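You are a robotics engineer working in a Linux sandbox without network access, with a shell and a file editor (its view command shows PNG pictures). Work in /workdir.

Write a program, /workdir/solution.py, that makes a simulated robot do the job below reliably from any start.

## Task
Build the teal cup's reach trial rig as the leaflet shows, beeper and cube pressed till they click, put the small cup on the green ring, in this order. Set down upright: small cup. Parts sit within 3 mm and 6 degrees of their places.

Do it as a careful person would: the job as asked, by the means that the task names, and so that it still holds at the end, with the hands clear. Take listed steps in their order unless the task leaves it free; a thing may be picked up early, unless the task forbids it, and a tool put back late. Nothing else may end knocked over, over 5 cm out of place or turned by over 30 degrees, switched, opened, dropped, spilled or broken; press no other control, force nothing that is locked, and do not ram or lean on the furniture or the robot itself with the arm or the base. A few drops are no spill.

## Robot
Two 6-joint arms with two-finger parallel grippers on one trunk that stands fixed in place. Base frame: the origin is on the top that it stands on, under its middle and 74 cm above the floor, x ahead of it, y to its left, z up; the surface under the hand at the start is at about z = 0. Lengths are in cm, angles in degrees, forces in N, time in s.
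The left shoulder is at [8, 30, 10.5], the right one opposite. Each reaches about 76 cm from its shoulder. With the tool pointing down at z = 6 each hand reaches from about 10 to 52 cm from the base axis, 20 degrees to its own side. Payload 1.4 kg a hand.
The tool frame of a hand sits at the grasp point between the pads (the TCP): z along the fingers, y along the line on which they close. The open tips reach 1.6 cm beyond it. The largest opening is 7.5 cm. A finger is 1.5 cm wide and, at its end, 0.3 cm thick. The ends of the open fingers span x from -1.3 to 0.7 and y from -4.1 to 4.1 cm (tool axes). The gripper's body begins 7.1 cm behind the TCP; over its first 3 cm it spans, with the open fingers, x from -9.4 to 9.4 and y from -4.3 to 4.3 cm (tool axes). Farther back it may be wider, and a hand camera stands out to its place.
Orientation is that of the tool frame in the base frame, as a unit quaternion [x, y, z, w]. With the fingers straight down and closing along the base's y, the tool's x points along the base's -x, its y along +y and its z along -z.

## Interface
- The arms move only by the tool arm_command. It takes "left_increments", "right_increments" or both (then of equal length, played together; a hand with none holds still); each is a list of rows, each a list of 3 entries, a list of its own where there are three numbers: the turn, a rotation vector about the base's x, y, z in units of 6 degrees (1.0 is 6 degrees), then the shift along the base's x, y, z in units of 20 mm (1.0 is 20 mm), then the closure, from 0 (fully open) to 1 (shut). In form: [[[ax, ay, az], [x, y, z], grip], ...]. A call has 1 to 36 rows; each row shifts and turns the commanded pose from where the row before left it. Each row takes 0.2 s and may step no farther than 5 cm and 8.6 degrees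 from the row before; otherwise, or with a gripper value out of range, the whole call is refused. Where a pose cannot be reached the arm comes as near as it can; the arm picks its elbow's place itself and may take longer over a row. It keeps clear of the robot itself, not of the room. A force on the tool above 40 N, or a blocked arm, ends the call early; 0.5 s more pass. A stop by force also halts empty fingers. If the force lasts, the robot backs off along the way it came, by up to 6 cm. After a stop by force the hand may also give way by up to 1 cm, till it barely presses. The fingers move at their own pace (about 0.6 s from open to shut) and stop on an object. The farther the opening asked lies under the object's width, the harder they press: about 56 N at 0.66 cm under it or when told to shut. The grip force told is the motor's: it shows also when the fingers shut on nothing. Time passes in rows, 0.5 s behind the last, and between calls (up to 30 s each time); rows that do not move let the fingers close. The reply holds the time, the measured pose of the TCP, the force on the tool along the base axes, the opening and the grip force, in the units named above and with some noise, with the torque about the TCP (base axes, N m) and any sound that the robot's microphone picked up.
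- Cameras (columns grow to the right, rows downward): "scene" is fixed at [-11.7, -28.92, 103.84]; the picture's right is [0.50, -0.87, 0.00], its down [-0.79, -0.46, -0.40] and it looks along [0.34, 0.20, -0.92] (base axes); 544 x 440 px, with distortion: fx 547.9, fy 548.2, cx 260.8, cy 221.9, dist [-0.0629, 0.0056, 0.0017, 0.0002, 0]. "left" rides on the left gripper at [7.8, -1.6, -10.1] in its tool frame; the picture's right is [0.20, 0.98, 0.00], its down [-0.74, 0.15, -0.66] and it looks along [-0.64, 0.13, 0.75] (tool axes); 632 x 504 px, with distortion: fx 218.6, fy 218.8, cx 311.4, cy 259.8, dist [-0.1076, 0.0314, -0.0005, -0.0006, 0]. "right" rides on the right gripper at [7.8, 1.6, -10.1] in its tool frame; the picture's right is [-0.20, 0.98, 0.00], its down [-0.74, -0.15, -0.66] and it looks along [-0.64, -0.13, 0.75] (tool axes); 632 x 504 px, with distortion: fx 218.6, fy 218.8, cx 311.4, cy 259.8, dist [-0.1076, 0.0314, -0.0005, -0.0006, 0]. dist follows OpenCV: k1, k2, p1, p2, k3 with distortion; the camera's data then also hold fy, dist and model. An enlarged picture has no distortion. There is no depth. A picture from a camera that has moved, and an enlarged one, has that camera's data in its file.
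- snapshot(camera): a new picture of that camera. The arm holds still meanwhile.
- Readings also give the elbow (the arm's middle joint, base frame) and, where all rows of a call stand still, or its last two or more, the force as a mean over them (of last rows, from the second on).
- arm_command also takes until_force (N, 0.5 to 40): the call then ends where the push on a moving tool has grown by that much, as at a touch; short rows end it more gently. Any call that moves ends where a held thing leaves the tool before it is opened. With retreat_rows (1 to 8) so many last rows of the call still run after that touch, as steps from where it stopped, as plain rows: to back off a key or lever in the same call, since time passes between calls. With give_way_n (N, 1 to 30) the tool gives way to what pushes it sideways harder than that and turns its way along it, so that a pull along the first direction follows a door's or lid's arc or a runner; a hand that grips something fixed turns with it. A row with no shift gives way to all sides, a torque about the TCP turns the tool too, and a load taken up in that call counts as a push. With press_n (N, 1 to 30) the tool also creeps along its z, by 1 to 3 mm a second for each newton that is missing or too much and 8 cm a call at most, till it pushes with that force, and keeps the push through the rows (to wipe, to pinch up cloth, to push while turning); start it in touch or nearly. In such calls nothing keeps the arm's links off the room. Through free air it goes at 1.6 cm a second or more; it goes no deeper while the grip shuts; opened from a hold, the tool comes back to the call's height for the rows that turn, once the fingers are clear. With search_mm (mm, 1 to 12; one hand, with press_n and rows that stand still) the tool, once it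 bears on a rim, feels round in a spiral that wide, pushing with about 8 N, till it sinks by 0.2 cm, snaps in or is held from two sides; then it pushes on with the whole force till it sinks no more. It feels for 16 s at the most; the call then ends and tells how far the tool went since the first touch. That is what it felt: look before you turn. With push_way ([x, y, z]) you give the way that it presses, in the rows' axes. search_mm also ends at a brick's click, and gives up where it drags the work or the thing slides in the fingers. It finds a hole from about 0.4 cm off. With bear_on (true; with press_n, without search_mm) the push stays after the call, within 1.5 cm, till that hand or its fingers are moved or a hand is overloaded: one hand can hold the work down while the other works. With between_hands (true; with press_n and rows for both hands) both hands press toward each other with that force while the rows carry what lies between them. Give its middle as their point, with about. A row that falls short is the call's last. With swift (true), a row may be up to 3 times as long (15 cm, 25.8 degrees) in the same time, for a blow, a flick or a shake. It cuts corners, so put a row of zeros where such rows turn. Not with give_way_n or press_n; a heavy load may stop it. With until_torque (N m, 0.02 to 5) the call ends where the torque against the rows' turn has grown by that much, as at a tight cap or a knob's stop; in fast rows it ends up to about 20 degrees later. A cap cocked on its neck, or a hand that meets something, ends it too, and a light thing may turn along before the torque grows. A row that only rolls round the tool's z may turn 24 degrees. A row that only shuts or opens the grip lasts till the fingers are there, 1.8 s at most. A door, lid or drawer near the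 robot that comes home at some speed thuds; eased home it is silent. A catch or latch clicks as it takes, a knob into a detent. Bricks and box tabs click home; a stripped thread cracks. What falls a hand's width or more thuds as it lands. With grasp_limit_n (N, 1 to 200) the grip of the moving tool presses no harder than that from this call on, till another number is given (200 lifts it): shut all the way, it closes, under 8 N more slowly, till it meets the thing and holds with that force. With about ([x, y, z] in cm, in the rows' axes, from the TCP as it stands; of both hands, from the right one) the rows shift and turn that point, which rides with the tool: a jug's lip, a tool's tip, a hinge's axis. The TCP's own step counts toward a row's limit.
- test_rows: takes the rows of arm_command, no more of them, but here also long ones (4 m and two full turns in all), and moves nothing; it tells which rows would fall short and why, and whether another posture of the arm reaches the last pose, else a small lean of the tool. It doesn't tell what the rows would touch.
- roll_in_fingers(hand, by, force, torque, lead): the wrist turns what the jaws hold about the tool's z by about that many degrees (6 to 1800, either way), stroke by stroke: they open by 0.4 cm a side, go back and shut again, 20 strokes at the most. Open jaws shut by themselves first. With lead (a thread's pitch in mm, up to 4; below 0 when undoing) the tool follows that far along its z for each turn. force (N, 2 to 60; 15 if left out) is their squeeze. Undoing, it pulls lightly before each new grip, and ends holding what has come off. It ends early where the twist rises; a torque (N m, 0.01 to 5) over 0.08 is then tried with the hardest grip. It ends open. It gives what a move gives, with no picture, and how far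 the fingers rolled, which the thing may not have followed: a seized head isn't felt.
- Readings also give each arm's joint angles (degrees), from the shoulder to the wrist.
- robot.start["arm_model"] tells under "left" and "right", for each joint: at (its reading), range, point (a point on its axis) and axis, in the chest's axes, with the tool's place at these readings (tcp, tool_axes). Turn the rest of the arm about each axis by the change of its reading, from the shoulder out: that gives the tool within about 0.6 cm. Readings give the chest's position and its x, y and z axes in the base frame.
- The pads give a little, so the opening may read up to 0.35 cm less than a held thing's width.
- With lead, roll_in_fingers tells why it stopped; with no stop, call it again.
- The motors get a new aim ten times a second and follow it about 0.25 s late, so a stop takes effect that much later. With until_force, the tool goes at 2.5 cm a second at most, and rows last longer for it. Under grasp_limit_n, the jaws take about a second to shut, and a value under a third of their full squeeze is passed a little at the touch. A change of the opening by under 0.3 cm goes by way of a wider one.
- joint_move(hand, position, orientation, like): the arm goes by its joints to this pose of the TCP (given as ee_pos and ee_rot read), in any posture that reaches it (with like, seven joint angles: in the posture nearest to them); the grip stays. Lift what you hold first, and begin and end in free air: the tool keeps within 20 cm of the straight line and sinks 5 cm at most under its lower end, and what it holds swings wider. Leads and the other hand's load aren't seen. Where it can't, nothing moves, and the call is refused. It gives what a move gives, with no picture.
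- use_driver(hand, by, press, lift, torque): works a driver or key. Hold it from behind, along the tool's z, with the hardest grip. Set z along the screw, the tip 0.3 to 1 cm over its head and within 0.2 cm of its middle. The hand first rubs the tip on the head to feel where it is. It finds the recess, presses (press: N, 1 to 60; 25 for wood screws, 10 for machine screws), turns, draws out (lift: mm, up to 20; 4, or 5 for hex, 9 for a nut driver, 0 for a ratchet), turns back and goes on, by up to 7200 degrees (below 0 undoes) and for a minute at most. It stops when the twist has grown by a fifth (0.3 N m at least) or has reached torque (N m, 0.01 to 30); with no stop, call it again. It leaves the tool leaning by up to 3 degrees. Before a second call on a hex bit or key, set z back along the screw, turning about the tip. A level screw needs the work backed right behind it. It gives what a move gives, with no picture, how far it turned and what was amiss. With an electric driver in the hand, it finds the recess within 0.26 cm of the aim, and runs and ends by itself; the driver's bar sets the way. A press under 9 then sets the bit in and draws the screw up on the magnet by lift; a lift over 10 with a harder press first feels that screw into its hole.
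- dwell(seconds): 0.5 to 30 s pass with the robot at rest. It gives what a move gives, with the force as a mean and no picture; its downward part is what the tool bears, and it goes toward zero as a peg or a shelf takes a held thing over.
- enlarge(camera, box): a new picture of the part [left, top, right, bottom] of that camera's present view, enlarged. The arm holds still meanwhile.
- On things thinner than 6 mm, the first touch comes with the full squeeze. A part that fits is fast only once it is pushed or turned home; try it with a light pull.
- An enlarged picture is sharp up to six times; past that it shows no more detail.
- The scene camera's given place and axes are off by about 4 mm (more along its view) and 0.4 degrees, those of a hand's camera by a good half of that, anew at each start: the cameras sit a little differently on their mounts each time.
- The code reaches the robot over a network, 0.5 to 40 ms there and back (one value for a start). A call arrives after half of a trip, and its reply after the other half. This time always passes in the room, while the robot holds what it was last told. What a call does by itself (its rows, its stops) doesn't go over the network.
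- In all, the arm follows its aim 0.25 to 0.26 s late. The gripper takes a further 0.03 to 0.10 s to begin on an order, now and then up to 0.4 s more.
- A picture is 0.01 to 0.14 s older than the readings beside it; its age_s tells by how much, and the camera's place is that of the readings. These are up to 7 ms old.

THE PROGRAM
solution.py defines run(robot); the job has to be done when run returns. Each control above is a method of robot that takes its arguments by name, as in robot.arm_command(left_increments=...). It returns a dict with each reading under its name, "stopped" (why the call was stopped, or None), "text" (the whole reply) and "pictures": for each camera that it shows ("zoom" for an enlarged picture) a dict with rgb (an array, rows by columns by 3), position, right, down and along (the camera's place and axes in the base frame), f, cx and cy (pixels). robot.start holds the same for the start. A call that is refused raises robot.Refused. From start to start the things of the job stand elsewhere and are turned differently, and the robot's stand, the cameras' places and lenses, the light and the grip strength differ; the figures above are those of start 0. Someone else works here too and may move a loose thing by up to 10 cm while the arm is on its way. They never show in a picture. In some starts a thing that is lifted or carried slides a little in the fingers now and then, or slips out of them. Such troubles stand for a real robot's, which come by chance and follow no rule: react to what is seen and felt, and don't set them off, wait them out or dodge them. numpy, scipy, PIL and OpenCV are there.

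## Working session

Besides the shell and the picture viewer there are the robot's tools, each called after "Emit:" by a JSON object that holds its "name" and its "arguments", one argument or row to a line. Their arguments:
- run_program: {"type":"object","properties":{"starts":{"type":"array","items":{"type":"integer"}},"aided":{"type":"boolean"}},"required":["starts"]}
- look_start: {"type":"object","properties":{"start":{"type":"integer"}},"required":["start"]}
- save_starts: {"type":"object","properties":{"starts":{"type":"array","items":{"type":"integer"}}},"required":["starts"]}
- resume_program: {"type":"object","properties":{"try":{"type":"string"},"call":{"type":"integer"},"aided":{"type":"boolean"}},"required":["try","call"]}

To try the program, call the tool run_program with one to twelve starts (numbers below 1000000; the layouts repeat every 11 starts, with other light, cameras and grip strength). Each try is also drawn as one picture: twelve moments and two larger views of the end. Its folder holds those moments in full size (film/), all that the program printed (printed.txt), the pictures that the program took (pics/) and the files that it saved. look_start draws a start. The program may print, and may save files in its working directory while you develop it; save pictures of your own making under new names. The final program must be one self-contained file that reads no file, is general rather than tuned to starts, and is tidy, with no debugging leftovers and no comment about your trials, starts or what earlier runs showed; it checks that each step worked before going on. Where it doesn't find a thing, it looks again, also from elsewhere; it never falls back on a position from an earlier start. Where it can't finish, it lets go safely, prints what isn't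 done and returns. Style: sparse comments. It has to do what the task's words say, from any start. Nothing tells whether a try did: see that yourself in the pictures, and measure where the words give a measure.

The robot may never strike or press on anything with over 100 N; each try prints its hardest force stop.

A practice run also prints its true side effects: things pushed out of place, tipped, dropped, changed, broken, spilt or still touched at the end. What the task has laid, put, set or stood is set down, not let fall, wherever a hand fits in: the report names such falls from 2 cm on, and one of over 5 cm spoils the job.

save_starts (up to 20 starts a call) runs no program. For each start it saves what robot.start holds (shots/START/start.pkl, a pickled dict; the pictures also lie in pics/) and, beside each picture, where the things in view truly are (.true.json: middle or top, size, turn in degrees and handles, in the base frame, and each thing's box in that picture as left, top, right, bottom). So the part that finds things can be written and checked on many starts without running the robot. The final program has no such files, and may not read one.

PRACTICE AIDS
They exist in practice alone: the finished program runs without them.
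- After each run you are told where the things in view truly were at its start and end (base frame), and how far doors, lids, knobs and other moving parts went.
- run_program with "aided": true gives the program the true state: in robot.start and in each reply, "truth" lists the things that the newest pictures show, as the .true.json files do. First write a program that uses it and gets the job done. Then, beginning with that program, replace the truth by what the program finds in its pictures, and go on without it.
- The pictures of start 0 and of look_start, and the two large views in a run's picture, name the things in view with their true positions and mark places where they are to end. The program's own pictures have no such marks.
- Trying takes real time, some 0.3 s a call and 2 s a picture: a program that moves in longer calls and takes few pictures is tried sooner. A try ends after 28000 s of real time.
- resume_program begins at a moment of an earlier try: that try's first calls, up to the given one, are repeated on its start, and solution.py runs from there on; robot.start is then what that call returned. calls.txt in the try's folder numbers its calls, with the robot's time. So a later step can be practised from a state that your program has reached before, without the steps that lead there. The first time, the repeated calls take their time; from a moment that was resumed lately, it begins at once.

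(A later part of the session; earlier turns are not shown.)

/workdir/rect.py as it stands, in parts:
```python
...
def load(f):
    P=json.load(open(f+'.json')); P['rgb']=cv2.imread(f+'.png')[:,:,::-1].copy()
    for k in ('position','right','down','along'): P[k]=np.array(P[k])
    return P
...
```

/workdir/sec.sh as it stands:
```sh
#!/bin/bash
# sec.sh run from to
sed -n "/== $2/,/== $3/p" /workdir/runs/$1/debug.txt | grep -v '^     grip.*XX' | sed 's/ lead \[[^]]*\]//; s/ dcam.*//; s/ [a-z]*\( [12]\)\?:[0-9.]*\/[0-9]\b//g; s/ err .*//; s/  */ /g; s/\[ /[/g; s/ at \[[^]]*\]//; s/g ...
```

Emit:
{"name": "run_program", "arguments": {
  "starts": [155,156,157,158,159,160,161,162,163,164,165,166],
  "aided": true
}}

```text
start 155: the program ran to its end; ended at 373 s after 207 calls; force stops 0; side effects: none; picture: runs/032_start155/film.png
truly, at the start (base frame, cm): trial base middle [23.2, -21.1, 1.8], turned -74.0 degrees; slotted post middle [29.8, 17.3, 6.3], turned -86.0 degrees; slotted post middle [30.2, 10.8, 6.3], turned -86.0 degrees; orange screen middle [36.9, 9.3, 4.6], turned -86.0 degrees; top rail middle [23.3, 9.3, 2.3], turned -86.0 degrees; marker cube middle [30.6, 5.3, 2.6], turned -86.0 degrees; blue beeper middle [31.1, -1.2, 2.0], turned -86.0 degrees; small cup middle [20.4, -47.5, 4.1], turned -128.0 degrees; green ring top [21.9, -25.7, 1.4], turned -74.0 degrees; yellow wooden block middle [33.0, 29.0, 2.0], turned -76.0 degrees; red tomato tub middle [43.0, -43.1, 4.1], turned -16.0 degrees; blue wooden block middle [28.0, 40.0, 2.0], turned -93.0 degrees; trial rig leaflet middle [53.0, 16.5, 13.3], turned -90.0 degrees; microphone mute button middle [50.6, -16.0, 4.3], slid to -0.0 (shut 0.0, open 0.2);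 microphone middle [47.5, -14.4, 2.8], turned -26.0 degrees; red wooden block middle [23.0, 32.0, 2.0], turned -110.0 degrees
truly, at the end (base frame, cm): trial base middle [23.2, -21.1, 1.8], turned -74.0 degrees; slotted post middle [26.4, -12.0, 6.9], turned -165.0 degrees; slotted post middle [30.7, -27.4, 6.9], turned -74.0 degrees; orange screen middle [28.6, -19.8, 7.4], turned -74.0 degrees; top rail middle [28.6, -19.7, 12.9], turned -75.0 degrees; marker cube middle [28.6, -19.7, 15.0], turned -75.0 degrees; blue beeper middle [19.7, -15.9, 2.6], turned -86.0 degrees; small cup middle [21.9, -25.6, 5.5], turned 58.0 degrees; green ring top [21.9, -25.7, 1.4], turned -74.0 degrees; blue wooden block middle [28.0, 40.0, 2.0], turned -93.0 degrees; green wooden block middle [22.0, 50.0, 2.0], turned -59.0 degrees; yellow corn tub middle [23.0, 62.0, 2.8], turned -60.0 degrees; cereal bowl middle [52.0, 47.0, 3.4], turned -90.0 degrees; red wooden block middle [23.0, 32.0, 2.0], turned -110.0 degrees; yellow wooden block middle [33.0, 29.0, 2.0], turned -76.0 degrees; foam windscreen middle [42.0, -11.7, 3.7], turned -26.0 degrees
truly, parts that move: microphone mute button slides from 0 (shut) to 2 (open) mm: -0 at the start, -0 to -0 on the way, -0 at the end
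OK

start 156: the program ran to its end; ended at 432 s after 245 calls; force stops 0; side effects: none; picture: runs/032_start156/film.png
truly, at the start (base frame, cm): trial base middle [23.6, -18.4, 1.8], turned -75.0 degrees; slotted post middle [29.6, 17.6, 6.3], turned -95.0 degrees; slotted post middle [29.0, 11.2, 6.3], turned -95.0 degrees; orange screen middle [35.3, 8.6, 4.6], turned -95.0 degrees; top rail middle [22.0, 10.7, 2.3], turned -95.0 degrees; marker cube middle [28.6, 5.7, 2.6], turned -95.0 degrees; blue beeper middle [28.0, -0.8, 2.0], turned -95.0 degrees; small cup middle [27.7, -41.5, 4.1], turned -96.0 degrees; green ring top [22.2, -22.9, 1.4], turned -75.0 degrees; yellow wooden block middle [33.0, 29.0, 2.0], turned -76.0 degrees; blue wooden block middle [28.0, 40.0, 2.0], turned -93.0 degrees; trial rig leaflet middle [53.0, 16.5, 13.3], turned -90.0 degrees; microphone mute button middle [50.6, -16.0, 4.3], slid to -0.0 (shut 0.0, open 0.2); microphone middle [47.5, -14.4, 2.8], turned -26.0 degrees; red wooden block middle [23.0, 32.0, 2.0], turned -110.0 degrees; foam windscreen middle [42.0, -11.7, 3.7], turned -26.0 degrees
truly, at the end (base frame, cm): trial base middle [23.6, -18.4, 1.8], turned -75.0 degrees; slotted post middle [26.8, -9.3, 6.9], turned -165.0 degrees; slotted post middle [31.0, -24.7, 6.9], turned -75.0 degrees; orange screen middle [28.9, -17.1, 7.4], turned -75.0 degrees; top rail middle [28.9, -17.0, 12.9], turned -75.0 degrees; marker cube middle [28.9, -17.0, 15.0], turned -75.0 degrees; blue beeper middle [20.1, -13.1, 2.6], turned -89.0 degrees; small cup middle [22.2, -22.8, 5.5], turned 7.0 degrees; blue wooden block middle [28.0, 40.0, 2.0], turned -93.0 degrees; green wooden block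 middle [22.0, 50.0, 2.0], turned -59.0 degrees; yellow corn tub middle [23.0, 62.0, 2.8], turned -60.0 degrees; cereal bowl middle [52.0, 47.0, 3.4], turned -90.0 degrees; yellow wooden block middle [33.0, 29.0, 2.0], turned -76.0 degrees; red wooden block middle [23.0, 32.0, 2.0], turned -110.0 degrees; foam windscreen middle [42.0, -11.7, 3.7], turned -26.0 degrees; grey tray middle [47.0, 73.0, 1.8], turned 0.0 degrees
truly, parts that move: microphone mute button slides from 0 (shut) to 2 (open) mm: -0 at the start, -0 to -0 on the way, -0 at the end
OK

start 157: the program ran to its end; ended at 433 s after 237 calls; force stops 0; side effects: none; picture: runs/032_start157/film.png
truly, at the start (base frame, cm): trial base middle [22.6, -44.6, 1.8], turned -107.0 degrees; slotted post middle [21.5, -2.6, 6.3], turned -90.0 degrees; slotted post middle [21.5, -9.1, 6.3], turned -90.0 degrees; orange screen middle [27.9, -11.1, 4.6], turned -90.0 degrees; top rail middle [14.4, -10.1, 2.3], turned -90.0 degrees; marker cube middle [21.4, -14.6, 2.6], turned -90.0 degrees; blue beeper middle [21.4, -21.1, 2.0], turned -90.0 degrees; small cup middle [25.6, -67.4, 4.1], turned -95.0 degrees; green ring top [19.0, -47.7, 1.4], turned -107.0 degrees; foam windscreen middle [42.0, -31.7, 3.7], turned -26.0 degrees; microphone middle [47.5, -34.4, 2.8], turned -26.0 degrees; microphone mute button middle [50.6, -36.0, 4.3], slid to -0.0 (shut 0.0, open 0.2); cereal bowl middle [52.0, 27.0, 3.4], turned -90.0 degrees; blue wooden block middle [28.0, 20.0, 2.0], turned -93.0 degrees; green wooden block middle [22.0, 30.0, 2.0], turned -59.0 degrees; yellow corn tub middle [23.0, 42.0, 2.8], turned -60.0 degrees
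truly, at the end (base frame, cm): trial base middle [22.6, -44.6, 1.8], turned -107.0 degrees; slotted post middle [30.2, -38.6, 6.9], turned -107.0 degrees; slotted post middle [25.5, -53.9, 6.9], turned -107.0 degrees; orange screen middle [27.8, -46.2, 7.4], turned 73.0 degrees; top rail middle [27.8, -46.2, 12.9], turned -107.0 degrees; marker cube middle [27.8, -46.2, 15.0], turned -107.0 degrees; blue beeper middle [22.5, -38.3, 2.6], turned -151.0 degrees; small cup middle [19.1, -47.7, 5.5], turned -76.0 degrees; green ring top [19.0, -47.7, 1.4], turned -107.0 degrees; yellow corn tub middle [23.0, 42.0, 2.8], turned -60.0 degrees; grey tray middle [47.0, 53.0, 1.8], turned 0.0 degrees; green wooden block middle [22.0, 30.0, 2.0], turned -59.0 degrees; cereal bowl middle [52.0, 27.0, 3.4], turned -90.0 degrees; blue wooden block middle [28.0, 20.0, 2.0], turned -93.0 degrees; foam windscreen middle [42.0, -31.7, 3.7], turned -26.0 degrees; red tomato tub middle [41.3, -59.5, 4.1], turned 25.0 degrees
truly, parts that move: microphone mute button slides from 0 (shut) to 2 (open) mm: -0 at the start, -0 to -0 on the way, -0 at the end
OK

start 158: the program ran to its end; ended at 396 s after 213 calls; force stops 0; side effects: none; picture: runs/032_start158/film.png
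truly, at the start (base frame, cm): trial base middle [24.1, -19.8, 1.8], turned -93.0 degrees; slotted post middle [27.6, 19.6, 6.3], turned -97.0 degrees; slotted post middle [26.8, 13.2, 6.3], turned -97.0 degrees; orange screen middle [33.0, 10.4, 4.6], turned -97.0 degrees; top rail middle [19.7, 13.1, 2.3], turned -97.0 degrees; marker cube middle [26.1, 7.7, 2.6], turned -97.0 degrees; blue beeper middle [25.3, 1.3, 2.0], turned -97.0 degrees; small cup middle [28.2, -44.7, 4.1], turned -133.0 degrees; green ring top [21.4, -23.6, 1.4], turned -93.0 degrees; yellow wooden block middle [33.0, 29.0, 2.0], turned -76.0 degrees; blue wooden block middle [28.0, 40.0, 2.0], turned -93.0 degrees; trial rig leaflet middle [53.0, 16.5, 13.3], turned -90.0 degrees; red tomato tub middle [45.2, -44.9, 4.1], turned -36.0 degrees; microphone mute button middle [50.6, -16.0, 4.3], slid to -0.0 (shut 0.0, open 0.2); red wooden block middle [23.0, 32.0, 2.0], turned -110.0 degrees; microphone middle [47.5, -14.4, 2.8], turned -26.0 degrees
truly, at the end (base frame, cm): trial base middle [24.1, -19.8, 1.8], turned -93.0 degrees; slotted post middle [30.1, -12.1, 6.9], turned 176.0 degrees; slotted post middle [29.1, -28.1, 6.9], turned -93.0 degrees; orange screen middle [29.6, -20.2, 7.4], turned -93.0 degrees; top rail middle [29.6, -20.1, 12.9], turned -94.0 degrees; marker cube middle [29.6, -20.1, 15.0], turned -94.0 degrees; blue beeper middle [22.5, -13.6, 2.6], turned -110.0 degrees; small cup middle [21.4, -23.6, 5.5], turned -76.0 degrees; green ring top [21.4, -23.6, 1.4], turned -93.0 degrees; blue wooden block middle [28.0, 40.0, 2.0], turned -93.0 degrees; green wooden block middle [22.0, 50.0, 2.0], turned -59.0 degrees; yellow corn tub middle [23.0, 62.0, 2.8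], turned -60.0 degrees; cereal bowl middle [52.0, 47.0, 3.4], turned -90.0 degrees; yellow wooden block middle [33.0, 29.0, 2.0], turned -76.0 degrees; red wooden block middle [23.0, 32.0, 2.0], turned -110.0 degrees; foam windscreen middle [42.0, -11.7, 3.7], turned -26.0 degrees
truly, parts that move: microphone mute button slides from 0 (shut) to 2 (open) mm: -0 at the start, -0 to -0 on the way, -0 at the end
OK

start 159: the program ran to its end; ended at 409 s after 224 calls; force stops 0; side effects: none; picture: runs/032_start159/film.png
truly, at the start (base frame, cm): trial base middle [21.8, -34.9, 1.8], turned -94.0 degrees; slotted post middle [20.3, 7.8, 6.3], turned -98.0 degrees; slotted post middle [19.4, 1.4, 6.3], turned -98.0 degrees; orange screen middle [25.5, -1.6, 4.6], turned -98.0 degrees; top rail middle [12.3, 1.4, 2.3], turned -98.0 degrees; marker cube middle [18.6, -4.1, 2.6], turned -98.0 degrees; blue beeper middle [17.6, -10.5, 2.0], turned -98.0 degrees; small cup middle [25.4, -57.1, 4.1], turned -130.0 degrees; green ring top [19.0, -38.7, 1.4], turned -94.0 degrees; foam windscreen middle [42.0, -21.7, 3.7], turned -26.0 degrees; microphone middle [47.5, -24.4, 2.8], turned -26.0 degrees; microphone mute button middle [50.6, -26.0, 4.3], slid to -0.0 (shut 0.0, open 0.2); blue wooden block middle [28.0, 30.0, 2.0], turned -93.0 degrees; yellow wooden block middle [33.0, 19.0, 2.0], turned -76.0 degrees; cereal bowl middle [52.0, 37.0, 3.4], turned -90.0 degrees; red wooden block middle [23.0, 22.0, 2.0], turned -110.0 degrees
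truly, at the end (base frame, cm): trial base middle [21.8, -34.9, 1.8], turned -94.0 degrees; slotted post middle [27.9, -27.3, 6.9], turned -94.0 degrees; slotted post middle [26.6, -43.3, 6.9], turned 176.0 degrees; orange screen middle [27.2, -35.3, 7.4], turned 86.0 degrees; top rail middle [27.3, -35.3, 12.9], turned -94.0 degrees; marker cube middle [27.3, -35.3, 15.0], turned 86.0 degrees; blue beeper middle [20.3, -28.7, 2.6], turned -123.0 degrees; small cup middle [19.0, -38.7, 5.5], turned -101.0 degrees; green ring top [19.0, -38.7, 1.4], turned -94.0 degrees; yellow corn tub middle [23.0, 52.0, 2.8], turned -60.0 degrees; green wooden block middle [22.0, 40.0, 2.0], turned -59.0 degrees; blue wooden block middle [28.0, 30.0, 2.0], turned -93.0 degrees; cereal bowl middle [52.0, 37.0, 3.4], turned -90.0 degrees; grey tray middle [47.0, 63.0, 1.8], turned 0.0 degrees; red wooden block middle [23.0, 22.0, 2.0], turned -110.0 degrees; yellow wooden block middle [33.0, 19.0, 2.0], turned -76.0 degrees
truly, parts that move: microphone mute button slides from 0 (shut) to 2 (open) mm: -0 at the start, -0 to -0 on the way, -0 at the end
OK

start 160: the program ran to its end; ended at 432 s after 240 calls; force stops 0; side effects: none; picture: runs/032_start160/film.png
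truly, at the start (base frame, cm): trial base middle [22.9, -18.2, 1.8], turned -93.0 degrees; slotted post middle [21.9, 17.0, 6.3], turned -88.0 degrees; slotted post middle [22.1, 10.5, 6.3], turned -88.0 degrees; orange screen middle [28.7, 8.7, 4.6], turned -88.0 degrees; top rail middle [15.2, 9.2, 2.3], turned -88.0 degrees; marker cube middle [22.3, 5.0, 2.6], turned -88.0 degrees; blue beeper middle [22.5, -1.5, 2.0], turned -88.0 degrees; small cup middle [25.3, -45.2, 4.1], turned -128.0 degrees; green ring top [20.2, -22.1, 1.4], turned -93.0 degrees; yellow wooden block middle [33.0, 29.0, 2.0], turned -76.0 degrees; blue wooden block middle [28.0, 40.0, 2.0], turned -93.0 degrees; trial rig leaflet middle [53.0, 16.5, 13.3], turned -90.0 degrees; microphone mute button middle [50.6, -16.0, 4.3], slid to -0.0 (shut 0.0, open 0.2); red wooden block middle [23.0, 32.0, 2.0], turned -110.0 degrees; microphone middle [47.5, -14.4, 2.8], turned -26.0 degrees; foam windscreen middle [42.0, -11.7, 3.7], turned -26.0 degrees
truly, at the end (base frame, cm): trial base middle [22.9, -18.2, 1.8], turned -93.0 degrees; slotted post middle [28.8, -10.5, 6.9], turned -93.0 degrees; slotted post middle [28.0, -26.5, 6.9], turned -93.0 degrees; orange screen middle [28.4, -18.6, 7.4], turned -93.0 degrees; top rail middle [28.4, -18.6, 12.9], turned -93.0 degrees; marker cube middle [28.4, -18.6, 15.0], turned -93.0 degrees; blue beeper middle [21.2, -12.1, 2.6], turned -95.0 degrees; small cup middle [20.3, -22.0, 5.5], turned -59.0 degrees; green ring top [20.2, -22.1, 1.4], turned -93.0 degrees; blue wooden block middle [28.0, 40.0, 2.0], turned -93.0 degrees; green wooden block middle [22.0, 50.0, 2.0], turned -59.0 degrees; cereal bowl middle [52.0, 47.0, 3.4],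 turned -90.0 degrees; red wooden block middle [23.0, 32.0, 2.0], turned -110.0 degrees; yellow wooden block middle [33.0, 29.0, 2.0], turned -76.0 degrees; foam windscreen middle [42.0, -11.7, 3.7], turned -26.0 degrees; grey tray middle [47.0, 73.0, 1.8], turned 0.0 degrees
truly, parts that move: microphone mute button slides from 0 (shut) to 2 (open) mm: -0 at the start, -0 to -0 on the way, -0 at the end
OK    !! 147 arm_command stopped in row 9 (right hand): the held thing left the tool; the commanded pose is now the measureSetback: the arm was held up (stopped in row 9 (right hand): the held thing left the tool; the commanded pose is now the   !! find rail
   !! MOVED 165 marker cube [22.3  5.   2.6] -> [21.7  5.1  2.6] -88.0 0

start 161: the program ran to its end; ended at 378 s after 206 calls; force stops 0; side effects: none; picture: runs/032_start161/film.png
truly, at the start (base frame, cm): trial base middle [23.2, -41.6, 1.8], turned -90.0 degrees; slotted post middle [30.4, -0.7, 6.3], turned -99.0 degrees; slotted post middle [29.4, -7.1, 6.3], turned -99.0 degrees; orange screen middle [35.5, -10.0, 4.6], turned -99.0 degrees; top rail middle [22.3, -7.0, 2.3], turned -99.0 degrees; marker cube middle [28.6, -12.5, 2.6], turned -99.0 degrees; blue beeper middle [27.6, -19.0, 2.0], turned -99.0 degrees; small cup middle [26.7, -63.5, 4.1], turned -97.0 degrees; green ring top [20.7, -45.6, 1.4], turned -90.0 degrees; foam windscreen middle [42.0, -31.7, 3.7], turned -26.0 degrees; microphone middle [47.5, -34.4, 2.8], turned -26.0 degrees; microphone mute button middle [50.6, -36.0, 4.3], slid to -0.0 (shut 0.0, open 0.2); cereal bowl middle [52.0, 27.0, 3.4], turned -90.0 degrees; blue wooden block middle [28.0, 20.0, 2.0], turned -93.0 degrees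; green wooden block middle [22.0, 30.0, 2.0], turned -59.0 degrees; yellow corn tub middle [23.0, 42.0, 2.8], turned -60.0 degrees
truly, at the end (base frame, cm): trial base middle [23.2, -41.6, 1.8], turned -90.0 degrees; slotted post middle [28.8, -33.7, 6.9], turned -90.0 degrees; slotted post middle [28.7, -49.7, 6.9], turned -90.0 degrees; orange screen middle [28.7, -41.7, 7.4], turned 90.0 degrees; top rail middle [28.7, -41.7, 12.9], turned -90.0 degrees; marker cube middle [28.7, -41.7, 15.0], turned 90.0 degrees; blue beeper middle [21.3, -35.6, 2.6], turned -137.0 degrees; small cup middle [20.8, -45.5, 5.5], turned -77.0 degrees; green ring top [20.7, -45.6, 1.4], turned -90.0 degrees; yellow corn tub middle [23.0, 42.0, 2.8], turned -60.0 degrees; grey tray middle [47.0, 53.0, 1.8], turned 0.0 degrees; green wooden block middle [22.0, 30.0, 2.0], turned -59.0 degrees; cereal bowl middle [52.0, 27.0, 3.4], turned -90.0 degrees; foam windscreen middle [42.0, -31.7, 3.7], turned -26.0 degrees; blue wooden block middle [28.0, 20.0, 2.0], turned -93.0 degrees; microphone middle [47.5, -34.4, 2.8], turned -26.0 degrees
truly, parts that move: microphone mute button slides from 0 (shut) to 2 (open) mm: -0 at the start, -0 to -0 on the way, -0 at the end
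OK

start 162: the program ran to its end; ended at 540 s after 211 calls; force stops 0; side effects: none; picture: runs/032_start162/film.png
truly, at the start (base frame, cm): trial base middle [23.4, -36.0, 1.8], turned -92.0 degrees; slotted post middle [22.3, 5.3, 6.3], turned -102.0 degrees; slotted post middle [21.0, -1.1, 6.3], turned -102.0 degrees; orange screen middle [27.0, -4.4, 4.6], turned -102.0 degrees; top rail middle [14.0, -0.7, 2.3], turned -102.0 degrees; marker cube middle [19.9, -6.5, 2.6], turned -102.0 degrees; blue beeper middle [18.6, -12.8, 2.0], turned -102.0 degrees; small cup middle [23.9, -56.7, 4.1], turned -82.0 degrees; green ring top [20.8, -39.9, 1.4], turned -92.0 degrees; foam windscreen middle [42.0, -21.7, 3.7], turned -26.0 degrees; microphone middle [47.5, -24.4, 2.8], turned -26.0 degrees; microphone mute button middle [50.6, -26.0, 4.3], slid to -0.0 (shut 0.0, open 0.2); blue wooden block middle [28.0, 30.0, 2.0], turned -93.0 degrees; yellow wooden block middle [33.0, 19.0, 2.0], turned -76.0 degrees; cereal bowl middle [52.0, 37.0, 3.4], turned -90.0 degrees; red wooden block middle [23.0, 22.0, 2.0], turned -110.0 degrees
truly, at the end (base frame, cm): trial base middle [23.4, -36.0, 1.8], turned -92.0 degrees; slotted post middle [29.2, -28.1, 6.9], turned -92.0 degrees; slotted post middle [28.7, -44.1, 6.9], turned -91.0 degrees; orange screen middle [28.9, -36.1, 7.4], turned 88.0 degrees; top rail middle [22.2, -7.4, 2.3], turned -107.0 degrees; marker cube middle [19.9, -6.5, 2.6], turned -102.0 degrees; blue beeper middle [21.6, -29.9, 2.6], turned -135.0 degrees; small cup middle [23.9, -56.7, 4.1], turned -82.0 degrees; green ring top [20.8, -39.9, 1.4], turned -92.0 degrees; yellow corn tub middle [23.0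, 52.0, 2.8], turned -60.0 degrees; green wooden block middle [22.0, 40.0, 2.0], turned -59.0 degrees; blue wooden block middle [28.0, 30.0, 2.0], turned -93.0 degrees; grey tray middle [47.0, 63.0, 1.8], turned 0.0 degrees; cereal bowl middle [52.0, 37.0, 3.4], turned -90.0 degrees; foam windscreen middle [42.0, -21.7, 3.7], turned -26.0 degrees; red wooden block middle [23.0, 22.0, 2.0], turned -110.0 degrees
truly, parts that move: microphone mute button slides from 0 (shut) to 2 (open) mm: -0 at the start, -0 to -0 on the way, -0 at the end
OK    !! 136 arm_command stopped in row 10 (right hand): the held thing left the tool; the commanded pose is now the measurSetback: the arm was held up (stopped in row 10 (right hand): the held thing left the tool; the commanded pose is now th   !! find rail
   !! find rail
   !! find rail
   !! ENDS 158 rail 10 False 0.0
   !! find rail
   !! find rail
Setback: the rail was not seen clearly.
   !! ENDS 174 rail 10 False 0.0
   !! find rail
Setback: no clear way was found for the arm.
   !! find rail
Setback: no clear way was found for the arm.
   !! ENDS 189 rail 10 False 0.0
   !! find rail
Setback: the arm was held up (it fell short).
   !! find rail
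Setback: no clear way was found for the arm.
   !! find rail
Setback: the arm was held up (it fell short).
   !! find rail
Setback: no clear way was found for the arm.
Stopped: too many setbacks.
Not in place: cube, rail, cup

start 163: the program ran to its end; ended at 392 s after 210 calls; force stops 0; side effects: none; picture: runs/032_start163/film.png
truly, at the start (base frame, cm): trial base middle [24.5, -39.9, 1.8], turned -84.0 degrees; slotted post middle [17.6, -1.1, 6.3], turned -91.0 degrees; slotted post middle [17.6, -7.6, 6.3], turned -91.0 degrees; orange screen middle [24.0, -9.6, 4.6], turned -91.0 degrees; top rail middle [10.6, -8.5, 2.3], turned -91.0 degrees; marker cube middle [17.5, -13.1, 2.6], turned -91.0 degrees; blue beeper middle [17.4, -19.6, 2.0], turned -91.0 degrees; small cup middle [26.8, -61.4, 4.1], turned -115.0 degrees; green ring top [22.4, -44.1, 1.4], turned -84.0 degrees; foam windscreen middle [42.0, -31.7, 3.7], turned -26.0 degrees; microphone middle [47.5, -34.4, 2.8], turned -26.0 degrees; microphone mute button middle [50.6, -36.0, 4.3], slid to -0.0 (shut 0.0, open 0.2); cereal bowl middle [52.0, 27.0, 3.4], turned -90.0 degrees; blue wooden block middle [28.0, 20.0, 2.0], turned -93.0 degrees; green wooden block middle [22.0, 30.0, 2.0], turned -59.0 degrees; yellow corn tub middle [23.0, 42.0, 2.8], turned -60.0 degrees
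truly, at the end (base frame, cm): trial base middle [24.5, -39.9, 1.8], turned -84.0 degrees; slotted post middle [29.2, -31.4, 6.9], turned -84.0 degrees; slotted post middle [30.8, -47.3, 6.9], turned -84.0 degrees; orange screen middle [30.0, -39.3, 7.4], turned 96.0 degrees; top rail middle [30.0, -39.4, 12.9], turned -84.0 degrees; marker cube middle [30.0, -39.4, 15.0], turned 96.0 degrees; blue beeper middle [22.0, -34.1, 2.6], turned -145.0 degrees; small cup middle [22.5, -44.1, 5.5], turned -69.0 degrees; green ring top [22.4, -44.1, 1.4], turned -84.0 degrees; cereal bowl middle [52.0, 27.0, 3.4], turned -90.0 degrees; blue wooden block middle [28.0, 20.0, 2.0], turned -93.0 degrees; green wooden block middle [22.0, 30.0, 2.0], turned -59.0 degrees; yellow corn tub middle [23.0, 42.0, 2.8], turned -60.0 degrees; yellow wooden block middle [33.0, 9.0, 2.0], turned -76.0 degrees; red wooden block middle [23.0, 12.0, 2.0], turned -110.0 degrees; grey tray middle [47.0, 53.0, 1.8], turned 0.0 degrees
truly, parts that move: microphone mute button slides from 0 (shut) to 2 (open) mm: -0 at the start, -0 to -0 on the way, -0 at the end
OK

start 164: the program ran to its end; ended at 415 s after 226 calls; force stops 0; side effects: none; picture: runs/032_start164/film.png
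truly, at the start (base frame, cm): trial base middle [23.5, -16.5, 1.8], turned -90.0 degrees; slotted post middle [27.1, 13.1, 6.3], turned -86.0 degrees; orange screen middle [33.7, 11.6, 4.6], turned -86.0 degrees; top rail middle [20.2, 11.6, 2.3], turned -86.0 degrees; marker cube middle [27.5, 7.6, 2.6], turned -86.0 degrees; blue beeper middle [28.0, 1.2, 2.0], turned -86.0 degrees; green ring top [21.0, -20.5, 1.4], turned -90.0 degrees; yellow wooden block middle [33.0, 29.0, 2.0], turned -76.0 degrees; red tomato tub middle [38.0, -38.6, 4.1], turned -19.0 degrees; trial rig leaflet middle [53.4, 16.8, 13.3], turned -90.0 degrees; blue wooden block middle [28.0, 40.0, 2.0], turned -93.0 degrees; microphone mute button middle [50.6, -16.0, 4.3], slid to -0.0 (shut 0.0, open 0.2); microphone middle [47.5, -14.4, 2.8], turned -26.0 degrees; red wooden block middle [23.0, 32.0, 2.0], turned -110.0 degrees; foam windscreen middle [42.0, -11.7, 3.7], turned -26.0 degrees; cereal bowl middle [52.0, 47.0, 3.4], turned -90.0 degrees
truly, at the end (base frame, cm): trial base middle [23.5, -16.5, 1.8], turned -90.0 degrees; slotted post middle [29.0, -8.5, 6.9], turned 180.0 degrees; slotted post middle [29.0, -24.5, 6.9], turned -90.0 degrees; orange screen middle [28.9, -16.6, 7.4], turned -90.0 degrees; top rail middle [28.9, -16.6, 12.9], turned -90.0 degrees; marker cube middle [28.9, -16.6, 15.0], turned -90.0 degrees; blue beeper middle [21.5, -10.5, 2.6], turned -91.0 degrees; small cup middle [21.0, -20.5, 5.5], turned 10.0 degrees; green ring top [21.0, -20.5, 1.4], turned -90.0 degrees; blue wooden block middle [28.0, 40.0, 2.0], turned -93.0 degrees; green wooden block middle [22.0, 50.0, 2.0], turned -59.0 degrees; yellow corn tub middle [23.0, 62.0,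 2.8], turned -60.0 degrees; cereal bowl middle [52.0, 47.0, 3.4], turned -90.0 degrees; yellow wooden block middle [33.0, 29.0, 2.0], turned -76.0 degrees; red wooden block middle [23.0, 32.0, 2.0], turned -110.0 degrees; foam windscreen middle [42.0, -11.7, 3.7], turned -26.0 degrees
truly, parts that move: microphone mute button slides from 0 (shut) to 2 (open) mm: -0 at the start, -0 to -0 on the way, -0 at the end
OK    !! MOVED 5 slotted post [27.1 13.1  6.3] -> [26.5 19.6  6.3] -86.0 0

start 165: the program ran to its end; ended at 407 s after 218 calls; force stops 0; side effects: none; picture: runs/032_start165/film.png
truly, at the start (base frame, cm): trial base middle [25.5, -19.3, 1.8], turned -93.0 degrees; slotted post middle [24.1, 17.8, 6.3], turned -102.0 degrees; slotted post middle [22.8, 11.4, 6.3], turned -102.0 degrees; orange screen middle [28.8, 8.1, 4.6], turned -102.0 degrees; top rail middle [15.8, 11.8, 2.3], turned -102.0 degrees; marker cube middle [21.7, 6.0, 2.6], turned -102.0 degrees; blue beeper middle [20.4, -0.3, 2.0], turned -102.0 degrees; small cup middle [27.1, -42.5, 4.1], turned -129.0 degrees; green ring top [22.8, -23.1, 1.4], turned -93.0 degrees; yellow wooden block middle [33.0, 29.0, 2.0], turned -76.0 degrees; red tomato tub middle [45.9, -42.2, 4.1], turned -41.0 degrees; trial rig leaflet middle [53.0, 16.5, 13.3], turned -90.0 degrees; blue wooden block middle [28.0, 40.0, 2.0], turned -93.0 degrees; microphone mute button middle [50.6, -16.0, 4.3], slid to -0.0 (shut 0.0, open 0.2); microphone middle [47.5, -14.4, 2.8], turned -26.0 degrees; red wooden block middle [23.0, 32.0, 2.0], turned -110.0 degrees
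truly, at the end (base frame, cm): trial base middle [25.5, -19.3, 1.8], turned -93.0 degrees; slotted post middle [31.4, -11.6, 6.9], turned -93.0 degrees; slotted post middle [30.6, -27.6, 6.9], turned -93.0 degrees; orange screen middle [30.9, -19.7, 7.4], turned -93.0 degrees; top rail middle [30.9, -19.6, 12.9], turned -93.0 degrees; marker cube middle [30.9, -19.6, 15.0], turned -93.0 degrees; blue beeper middle [23.8, -13.2, 2.6], turned -123.0 degrees; small cup middle [22.9, -23.1, 5.5], turned -86.0 degrees; green ring top [22.8, -23.1, 1.4], turned -93.0 degrees; blue wooden block middle [28.0, 40.0, 2.0], turned -93.0 degrees; green wooden block middle [22.0, 50.0, 2.0], turned -59.0 degrees; cereal bowl middle [52.0, 47.0, 3.4], turned -90.0 degrees; yellow wooden block middle [33.0, 29.0, 2.0], turned -76.0 degrees; red wooden block middle [23.0, 32.0, 2.0], turned -110.0 degrees; foam windscreen middle [42.0, -11.7, 3.7], turned -26.0 degrees; grey tray middle [47.0, 73.0, 1.8], turned 0.0 degrees
truly, parts that move: microphone mute button slides from 0 (shut) to 2 (open) mm: -0 at the start, -0 to -0 on the way, -0 at the end
OK

start 166: the program ran to its end; ended at 459 s after 255 calls; force stops 0; side effects: none; picture: runs/032_start166/film.png
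truly, at the start (base frame, cm): trial base middle [23.2, -21.1, 1.8], turned -74.0 degrees; slotted post middle [29.8, 17.3, 6.3], turned -86.0 degrees; slotted post middle [30.2, 10.8, 6.3], turned -86.0 degrees; orange screen middle [36.9, 9.3, 4.6], turned -86.0 degrees; top rail middle [23.3, 9.3, 2.3], turned -86.0 degrees; marker cube middle [30.6, 5.3, 2.6], turned -86.0 degrees; blue beeper middle [31.1, -1.2, 2.0], turned -86.0 degrees; small cup middle [20.4, -47.5, 4.1], turned -128.0 degrees; green ring top [21.9, -25.7, 1.4], turned -74.0 degrees; yellow wooden block middle [33.0, 29.0, 2.0], turned -76.0 degrees; red tomato tub middle [43.0, -43.1, 4.1], turned -16.0 degrees; blue wooden block middle [28.0, 40.0, 2.0], turned -93.0 degrees; trial rig leaflet middle [53.0, 16.5, 13.3], turned -90.0 degrees; microphone mute button middle [50.6, -16.0, 4.3], slid to -0.0 (shut 0.0, open 0.2); microphone middle [47.5, -14.4, 2.8], turned -26.0 degrees; red wooden block middle [23.0, 32.0, 2.0], turned -110.0 degrees
truly, at the end (base frame, cm): trial base middle [23.2, -21.1, 1.8], turned -74.0 degrees; slotted post middle [26.3, -11.9, 6.9], turned -164.0 degrees; slotted post middle [30.7, -27.4, 6.9], turned -74.0 degrees; orange screen middle [28.5, -19.8, 7.4], turned -74.0 degrees; top rail middle [28.5, -19.7, 12.9], turned -74.0 degrees; marker cube middle [28.5, -19.7, 15.0], turned -74.0 degrees; blue beeper middle [19.7, -15.9, 2.6], turned -109.0 degrees; small cup middle [21.9, -25.7, 5.5], turned 65.0 degrees; green ring top [21.9, -25.7, 1.4], turned -74.0 degrees; blue wooden block middle [28.0, 40.0, 2.0], turned -93.0 degrees; green wooden block middle [22.0, 50.0, 2.0], turned -59.0 degrees; yellow corn tub middle [23.0, 62.0, 2.8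], turned -60.0 degrees; cereal bowl middle [52.0, 47.0, 3.4], turned -90.0 degrees; yellow wooden block middle [33.0, 29.0, 2.0], turned -76.0 degrees; red wooden block middle [23.0, 32.0, 2.0], turned -110.0 degrees; grey tray middle [47.0, 73.0, 1.8], turned 0.0 degrees
truly, parts that move: microphone mute button slides from 0 (shut) to 2 (open) mm: -0 at the start, -0 to -0 on the way, -0 at the end
OK    !! 15 arm_command stopped in row 8 (right hand): the held thing left the tool; the commanded pose is now the measuredSetback: the arm was held up (stopped in row 8 (right hand): the held thing left the tool; the commanded pose is now theSetback: the beeper is not home.
   !! 221 arm_command stopped in row 9 (right hand): the held thing left the tool; the commanded pose is now the measureSetback: the arm was held up (stopped in row 9 (right hand): the held thing left the tool; the commanded pose is now the   !! find cup
```

View /workdir/runs/032_start162/film.png

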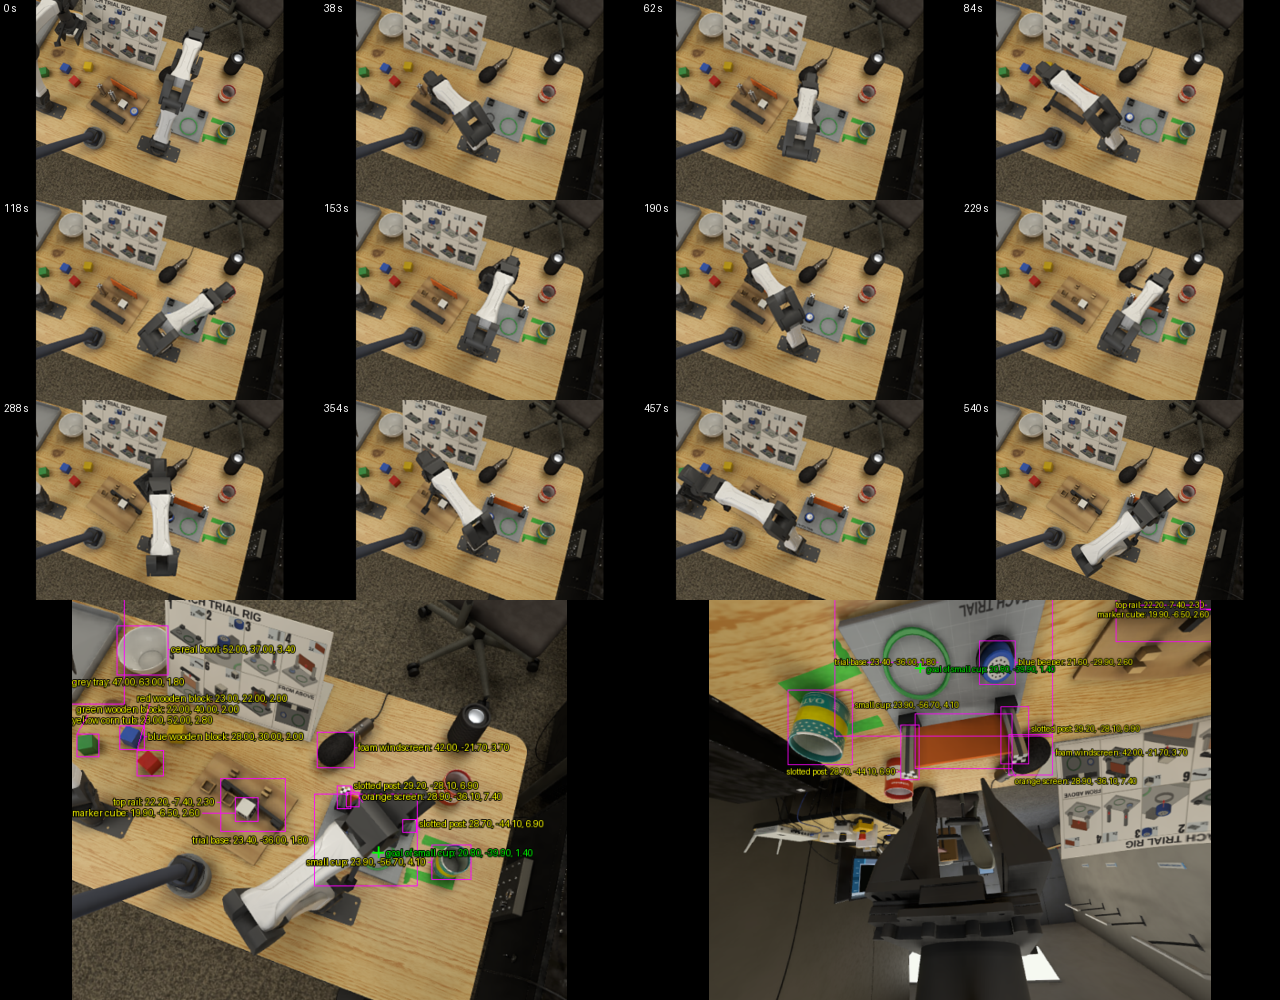

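```bash
cd /workdir; ./sec.sh 032_start162 'pick rail' 'XXX' | grep -v '^ ->' | cut -c1-120 | awk 'NR<140' ; ls runs/032_start162 | head -5; ls runs/032_start162/pics | tail -50 | tr '\n' ' '
```

```text
== pick rail call 126 t=235.8 cpu=99
 grasp yaw 78 lean 0
 [127] travel F [0.9 -0.2 0.7] 
 fit59 [128] v1 board:0.69/78 cube:0.79/103 rail:0.82/96
 fit60 [129] v2 board:0.59/178 cube:0.83/297 rail:0.85/262
 [130] straight F [-0.6 0.2 0.8] 
 [131] straight F [0.3 0.8 0.9] 
 fit61 [132] v1 board:0.63/80 rail:0.76/120
 [133] jaws F [-1.1 -0.5 1.9] 
 [134] straight F [0. 0.5 -2.5] 
 fit62 [135] v1 rail:0.93/68
  -> 
== place rail call 135 t=251.8 cpu=104
 !! 136 arm_command stopped in row 10 (right hand): the held thing left the tool; the commanded pose is now the measured
 [136] travel F [-1.4 -0.9 -0.9] 
Setback: the arm was held up (stopped in row 10 (right hand): the held thing left the tool; the commanded pose is now th
 !! recover 136
 [137] jaws F [-1.3 -0.9 -1. ] 
 [138] straight F [0.8 -0.1 -1.2] 
== pick rail call 138 t=261.7 cpu=107
 !! look_at 138
 [139] travel F [0.1 1. 0.5] 
 fit63 [140] v1 board:0.65/39 post 1:0.84/45 cube:0.48/85 rail:0.00/45
 fit64 [140] v1 board:0.64/39 post 1:0.84/45 cube:0.48/85 rail:0.00/45
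 !! find rail
 fit65 [140] v1 base:0.80/162 board:0.65/39 post 1:0.83/45 post 2:0.36/36 cube:0.48/85 screen:0.62/20
 fit66 [140] v1 rail:0.07/27
 fit67 [140] v1 rail:0.32/43
 fit68 [140] v1 rail:0.40/64
 fit69 [140] v1 rail:0.14/43
 fit70 [140] v1 rail:0.33/42
 fit71 [140] v1 rail:0.23/22
 fit72 [140] v1 rail:0.19/22
 fit73 [140] v1 rail:0.01/25
 fit74 [140] v1 rail:0.07/24
 fit75 [140] v1 rail:0.07/22
 !! look_at 140
 [141] travel F [1. 1.4 1.1] 
 fit76 [142] v1 base:0.81/162 board:0.61/39 post 1:0.82/45 post 2:0.39/36 cube:0.50/91 screen:0.61/20
 fit77 [142] v1 rail:0.11/56
 fit78 [142] v1 rail:0.33/52
 fit79 [142] v1 rail:0.26/55
 fit80 [142] v1 rail:0.08/38
 fit81 [142] v1 rail:0.25/56
 fit82 [142] v1 rail:0.32/23
 fit83 [142] v1 rail:0.13/23
 fit84 [142] v1 rail:0.20/24
 fit85 [142] v1 rail:0.10/22
 fit86 [142] v1 rail:0.11/23
 !! look_at 142
 [143] travel F [-0.1 -0.5 -1.8] 
 fit87 [144] v1 base:0.80/61 board:0.62/44 post 1:0.88/58 cube:0.73/74 screen:0.97/15
 fit88 [144] v1 rail:0.07/52
 fit89 [144] v1 rail:0.23/38
 fit90 [144] v1 rail:0.08/31
 fit91 [144] v1 rail:0.25/58
 fit92 [144] v1 rail:0.48/57
 fit93 [144] v1 rail:0.00/52
 fit94 [144] v1 rail:0.09/59
 fit95 [144] v1 rail:0.45/57
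 fit96 [144] v1 rail:0.08/33
 fit97 [144] v1 rail:0.12/40
 !! look_at 144
 [145] travel F [1. 0.9 0.9] 
 fit98 [146] v1 base:0.86/40 board:0.58/53 post 1:0.86/67 cube:0.78/83
 fit99 [146] v1 rail:0.08/28
 fit100 [146] v1 rail:0.11/32
 fit101 [146] v1 rail:0.56/55
 !! look_at 146
 [147] travel F [-0.4 -1.4 -1. ] 
 fit102 [148] v1 board:0.63/51 cube:0.62/72 rail:0.39/38
 fit103 [148] v1 board:0.58/54 cube:0.63/72 rail:0.39/40
 !! find rail
 fit104 [148] v1 base:0.78/62 board:0.61/50 post 1:0.88/45 cube:0.66/65 beeper:0.90/35
 fit105 [148] v1 rail:0.35/42
 fit106 [148] v1 rail:0.45/36
 fit107 [148] v1 rail:0.30/44
 fit108 [148] v1 rail:0.32/41
 fit109 [148] v1 rail:0.22/41
 !! look_at 148
 [149] travel F [-0.4 -0.4 -0.8] 
 fit110 [150] v1 board:0.67/50 cube:0.69/95 rail:0.37/39
 fit111 [150] v1 board:0.63/52 cube:0.63/102 rail:0.30/42
 !! find rail
 fit112 [150] v1 base:0.85/139 board:0.67/49 post 1:0.66/41 post 2:0.39/33 cube:0.72/95 screen:0.77/16
 fit113 [150] v1 rail:0.36/52
 fit114 [150] v1 rail:0.33/42
 fit115 [150] v1 rail:0.32/41
 fit116 [150] v1 rail:0.23/53
 fit117 [150] v1 rail:0.04/36
 fit118 [150] v1 rail:0.07/23
 fit119 [150] v1 rail:0.13/20
 fit120 [150] v1 rail:0.08/20
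 fit121 [150] v1 rail:0.11/21
 fit122 [150] v1 rail:0.11/27
 !! look_at 150
 [151] travel F [0.7 1.2 0.3] 
 fit123 [152] v1 base:0.85/140 board:0.68/48 post 1:0.68/41 post 2:0.40/31 cube:0.76/95 screen:0.81/16
 fit124 [152] v1 rail:0.35/52
 fit125 [152] v1 rail:0.31/40
 fit126 [152] v1 rail:0.28/48
 fit127 [152] v1 rail:0.33/43
 fit128 [152] v1 rail:0.09/43
 fit129 [152] v1 rail:0.10/24
 fit130 [152] v1 rail:0.19/20
 fit131 [152] v1 rail:0.11/22
 fit132 [152] v1 rail:0.18/21
 fit133 [152] v1 rail:0.12/24
 !! look_at 152
 [153] travel F [0.7 0.8 1.4] 
 fit134 [154] v1 base:0.79/63 board:0.61/51 post 1:0.88/47 cube:0.61/75 beeper:0.86/44
 fit135 [154] v1 rail:0.43/50
 fit136 [154] v1 rail:0.35/38
 fit137 [154] v1 rail:0.28/41
 fit138 [154] v1 rail:0.30/47
 fit139 [154] v1 rail:0.19/39
 fit140 [154] v1 rail:0.05/43
 fit141 [154] v1 rail:0.35/40
 fit142 [154] v1 rail:0.09/34
 fit143 [154] v1 rail:0.32/37
 fit144 [154] v1 rail:0.07/39
 !! look_at 154
 [155] travel F [-1.6 -0.1 -1. ] 
 fit145 [156] v1 base:0.64/17 board:0.63/46 cube:0.87/80
 fit146 [156] v1 rail:0.44/37
 fit147 [156] v1 rail:0.18/52
 fit148 [156] v1 rail:0.44/34
 fit149 [156] v1 rail:0.23/65
 fit150 [156] v1 rail:0.20/44
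 !! look_at 156
 [157] travel F [-0.7 -1.1 -1.5] 
 fit151 [158] v1 board:0.71/48 cube:0.81/79 rail:0.33/36
 fit152 [158] v1 board:0.72/48 cube:0.81/79 rail:0.42/38
 !! ENDS 158 rail 10 False 0.0
 fit153 [159] v2 rail:0.36/147
 fit154 [159] v2 rail:0.35/147
 fit155 [159] v2 board:0.15/139 cube:0.24/289 rail:0.36/146
 !! find rail
 fit156 [159] v2 base:0.45/144 board:0.13/141 post 1:0.47/41 post 2:0.35/31 cube:0.25/285 screen:0.48/16
calls.txt
debug.txt
film
film.png
fit001.jpg
186_right.json 186_right.png 188_right.json 188_right.png 189_zoom.json 189_zoom.png 192_right.json 192_right.png 194_right.json 194_right.png 196_right.json 196_right.png 199_right.json 199_right.png 201_right.json 201_right.png 203_right.json 203_right.png 207_right.json 207_right.png 208_zoom.json 208_zoom.png 210_right.json 210_right.png 212_right.json 212_right.png 216_right.json 216_right.png 218_right.json 218_right.png 220_right.json 220_right.png 224_right.json 224_right.png 225_zoom.json 225_zoom.png 229_right.json 229_right.png 231_right.json 231_right.png 234_right.json 234_right.png 237_right.json 237_right.png 241_right.json 241_right.png 244_right.json 244_right.png 246_right.json 246_right.png 
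```

```bash
cd /workdir && ls runs/032_start162/pics | grep png | tr '\n' ' ' | cut -c1-1500; python3 - <<'E'
import pickle,cv2,numpy as np
L,_=pickle.load(open('runs/032_start162/log.pkl','rb'))
n=0
for e in L:
    if e[0] in('state','world'): continue
    n+=1
    if n in (140,146,148,156):
        for t in e[2].get('truth',[]):
            if t['name'] in('top rail','marker cube'): print(n,t)
ims=[cv2.imread(f'runs/032_start162/fit{k:03d}.jpg') for k in (68,95,101,102)]
cv2.imwrite('tmp/m.png',np.vstack([np.hstack(ims[:2]),np.hstack(ims[2:])]))
E
```

```text
000_left.png 000_right.png 000_scene.png 003_right.png 006_right.png 008_right.png 009_zoom.png 013_right.png 018_right.png 021_right.png 022_zoom.png 026_right.png 027_zoom.png 040_right.png 043_right.png 044_zoom.png 048_right.png 053_right.png 056_right.png 057_zoom.png 059_right.png 060_zoom.png 071_right.png 072_zoom.png 076_right.png 079_right.png 080_zoom.png 084_right.png 089_right.png 092_right.png 093_zoom.png 096_right.png 097_zoom.png 108_right.png 109_zoom.png 113_right.png 115_right.png 116_zoom.png 119_right.png 125_right.png 128_right.png 129_zoom.png 131_right.png 132_zoom.png 146_right.png 147_zoom.png 150_right.png 153_right.png 154_zoom.png 157_right.png 160_right.png 166_right.png 169_right.png 171_right.png 174_right.png 176_right.png 178_right.png 181_right.png 183_right.png 186_right.png 188_right.png 189_zoom.png 192_right.png 194_right.png 196_right.png 199_right.png 201_right.png 203_right.png 207_right.png 208_zoom.png 210_right.png 212_right.png 216_right.png 218_right.png 220_right.png 224_right.png 225_zoom.png 229_right.png 231_right.png 234_right.png 237_right.png 241_right.png 244_right.png 246_right.png 
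140 {'name': 'top rail', 'centre': [22.2, -7.4, 2.3], 'size': [19.0, 2.9, 3.0], 'yaw': -107.0, 'tilt': 90, 'foot_top_z': [0.8, 3.7]}
140 {'name': 'marker cube', 'centre': [19.9, -6.5, 2.6], 'size': [3.6, 3.6, 3.6], 'yaw': -102.0, 'tilt': 0, 'foot_top_z': [0.8, 4.4]}
146 {'name': 'top rail', 'centre': [22.2, -7.4, 2.3], 'size': [19.0, 2.9, 3.0], 'yaw': -107.0, 'tilt': 90, 'foot_top_z': [0.8, 3.7]}
146 {'name': 'marker cube', 'centre': [19.9, -6.5, 2.6], 'size': [3.6, 3.6, 3.6], 'yaw': -102.0, 'tilt': 0, 'foot_top_z': [0.8, 4.4]}
148 {'name': 'top rail', 'centre': [22.2, -7.4, 2.3], 'size': [19.0, 2.9, 3.0], 'yaw': -107.0, 'tilt': 90, 'foot_top_z': [0.8, 3.7]}
148 {'name': 'marker cube', 'centre': [19.9, -6.5, 2.6], 'size': [3.6, 3.6, 3.6], 'yaw': -102.0, 'tilt': 0, 'foot_top_z': [0.8, 4.4]}
156 {'name': 'top rail', 'centre': [22.2, -7.4, 2.3], 'size': [19.0, 2.9, 3.0], 'yaw': -107.0, 'tilt': 90, 'foot_top_z': [0.8, 3.7]}
156 {'name': 'marker cube', 'centre': [19.9, -6.5, 2.6], 'size': [3.6, 3.6, 3.6], 'yaw': -102.0, 'tilt': 0, 'foot_top_z': [0.8, 4.4]}
```

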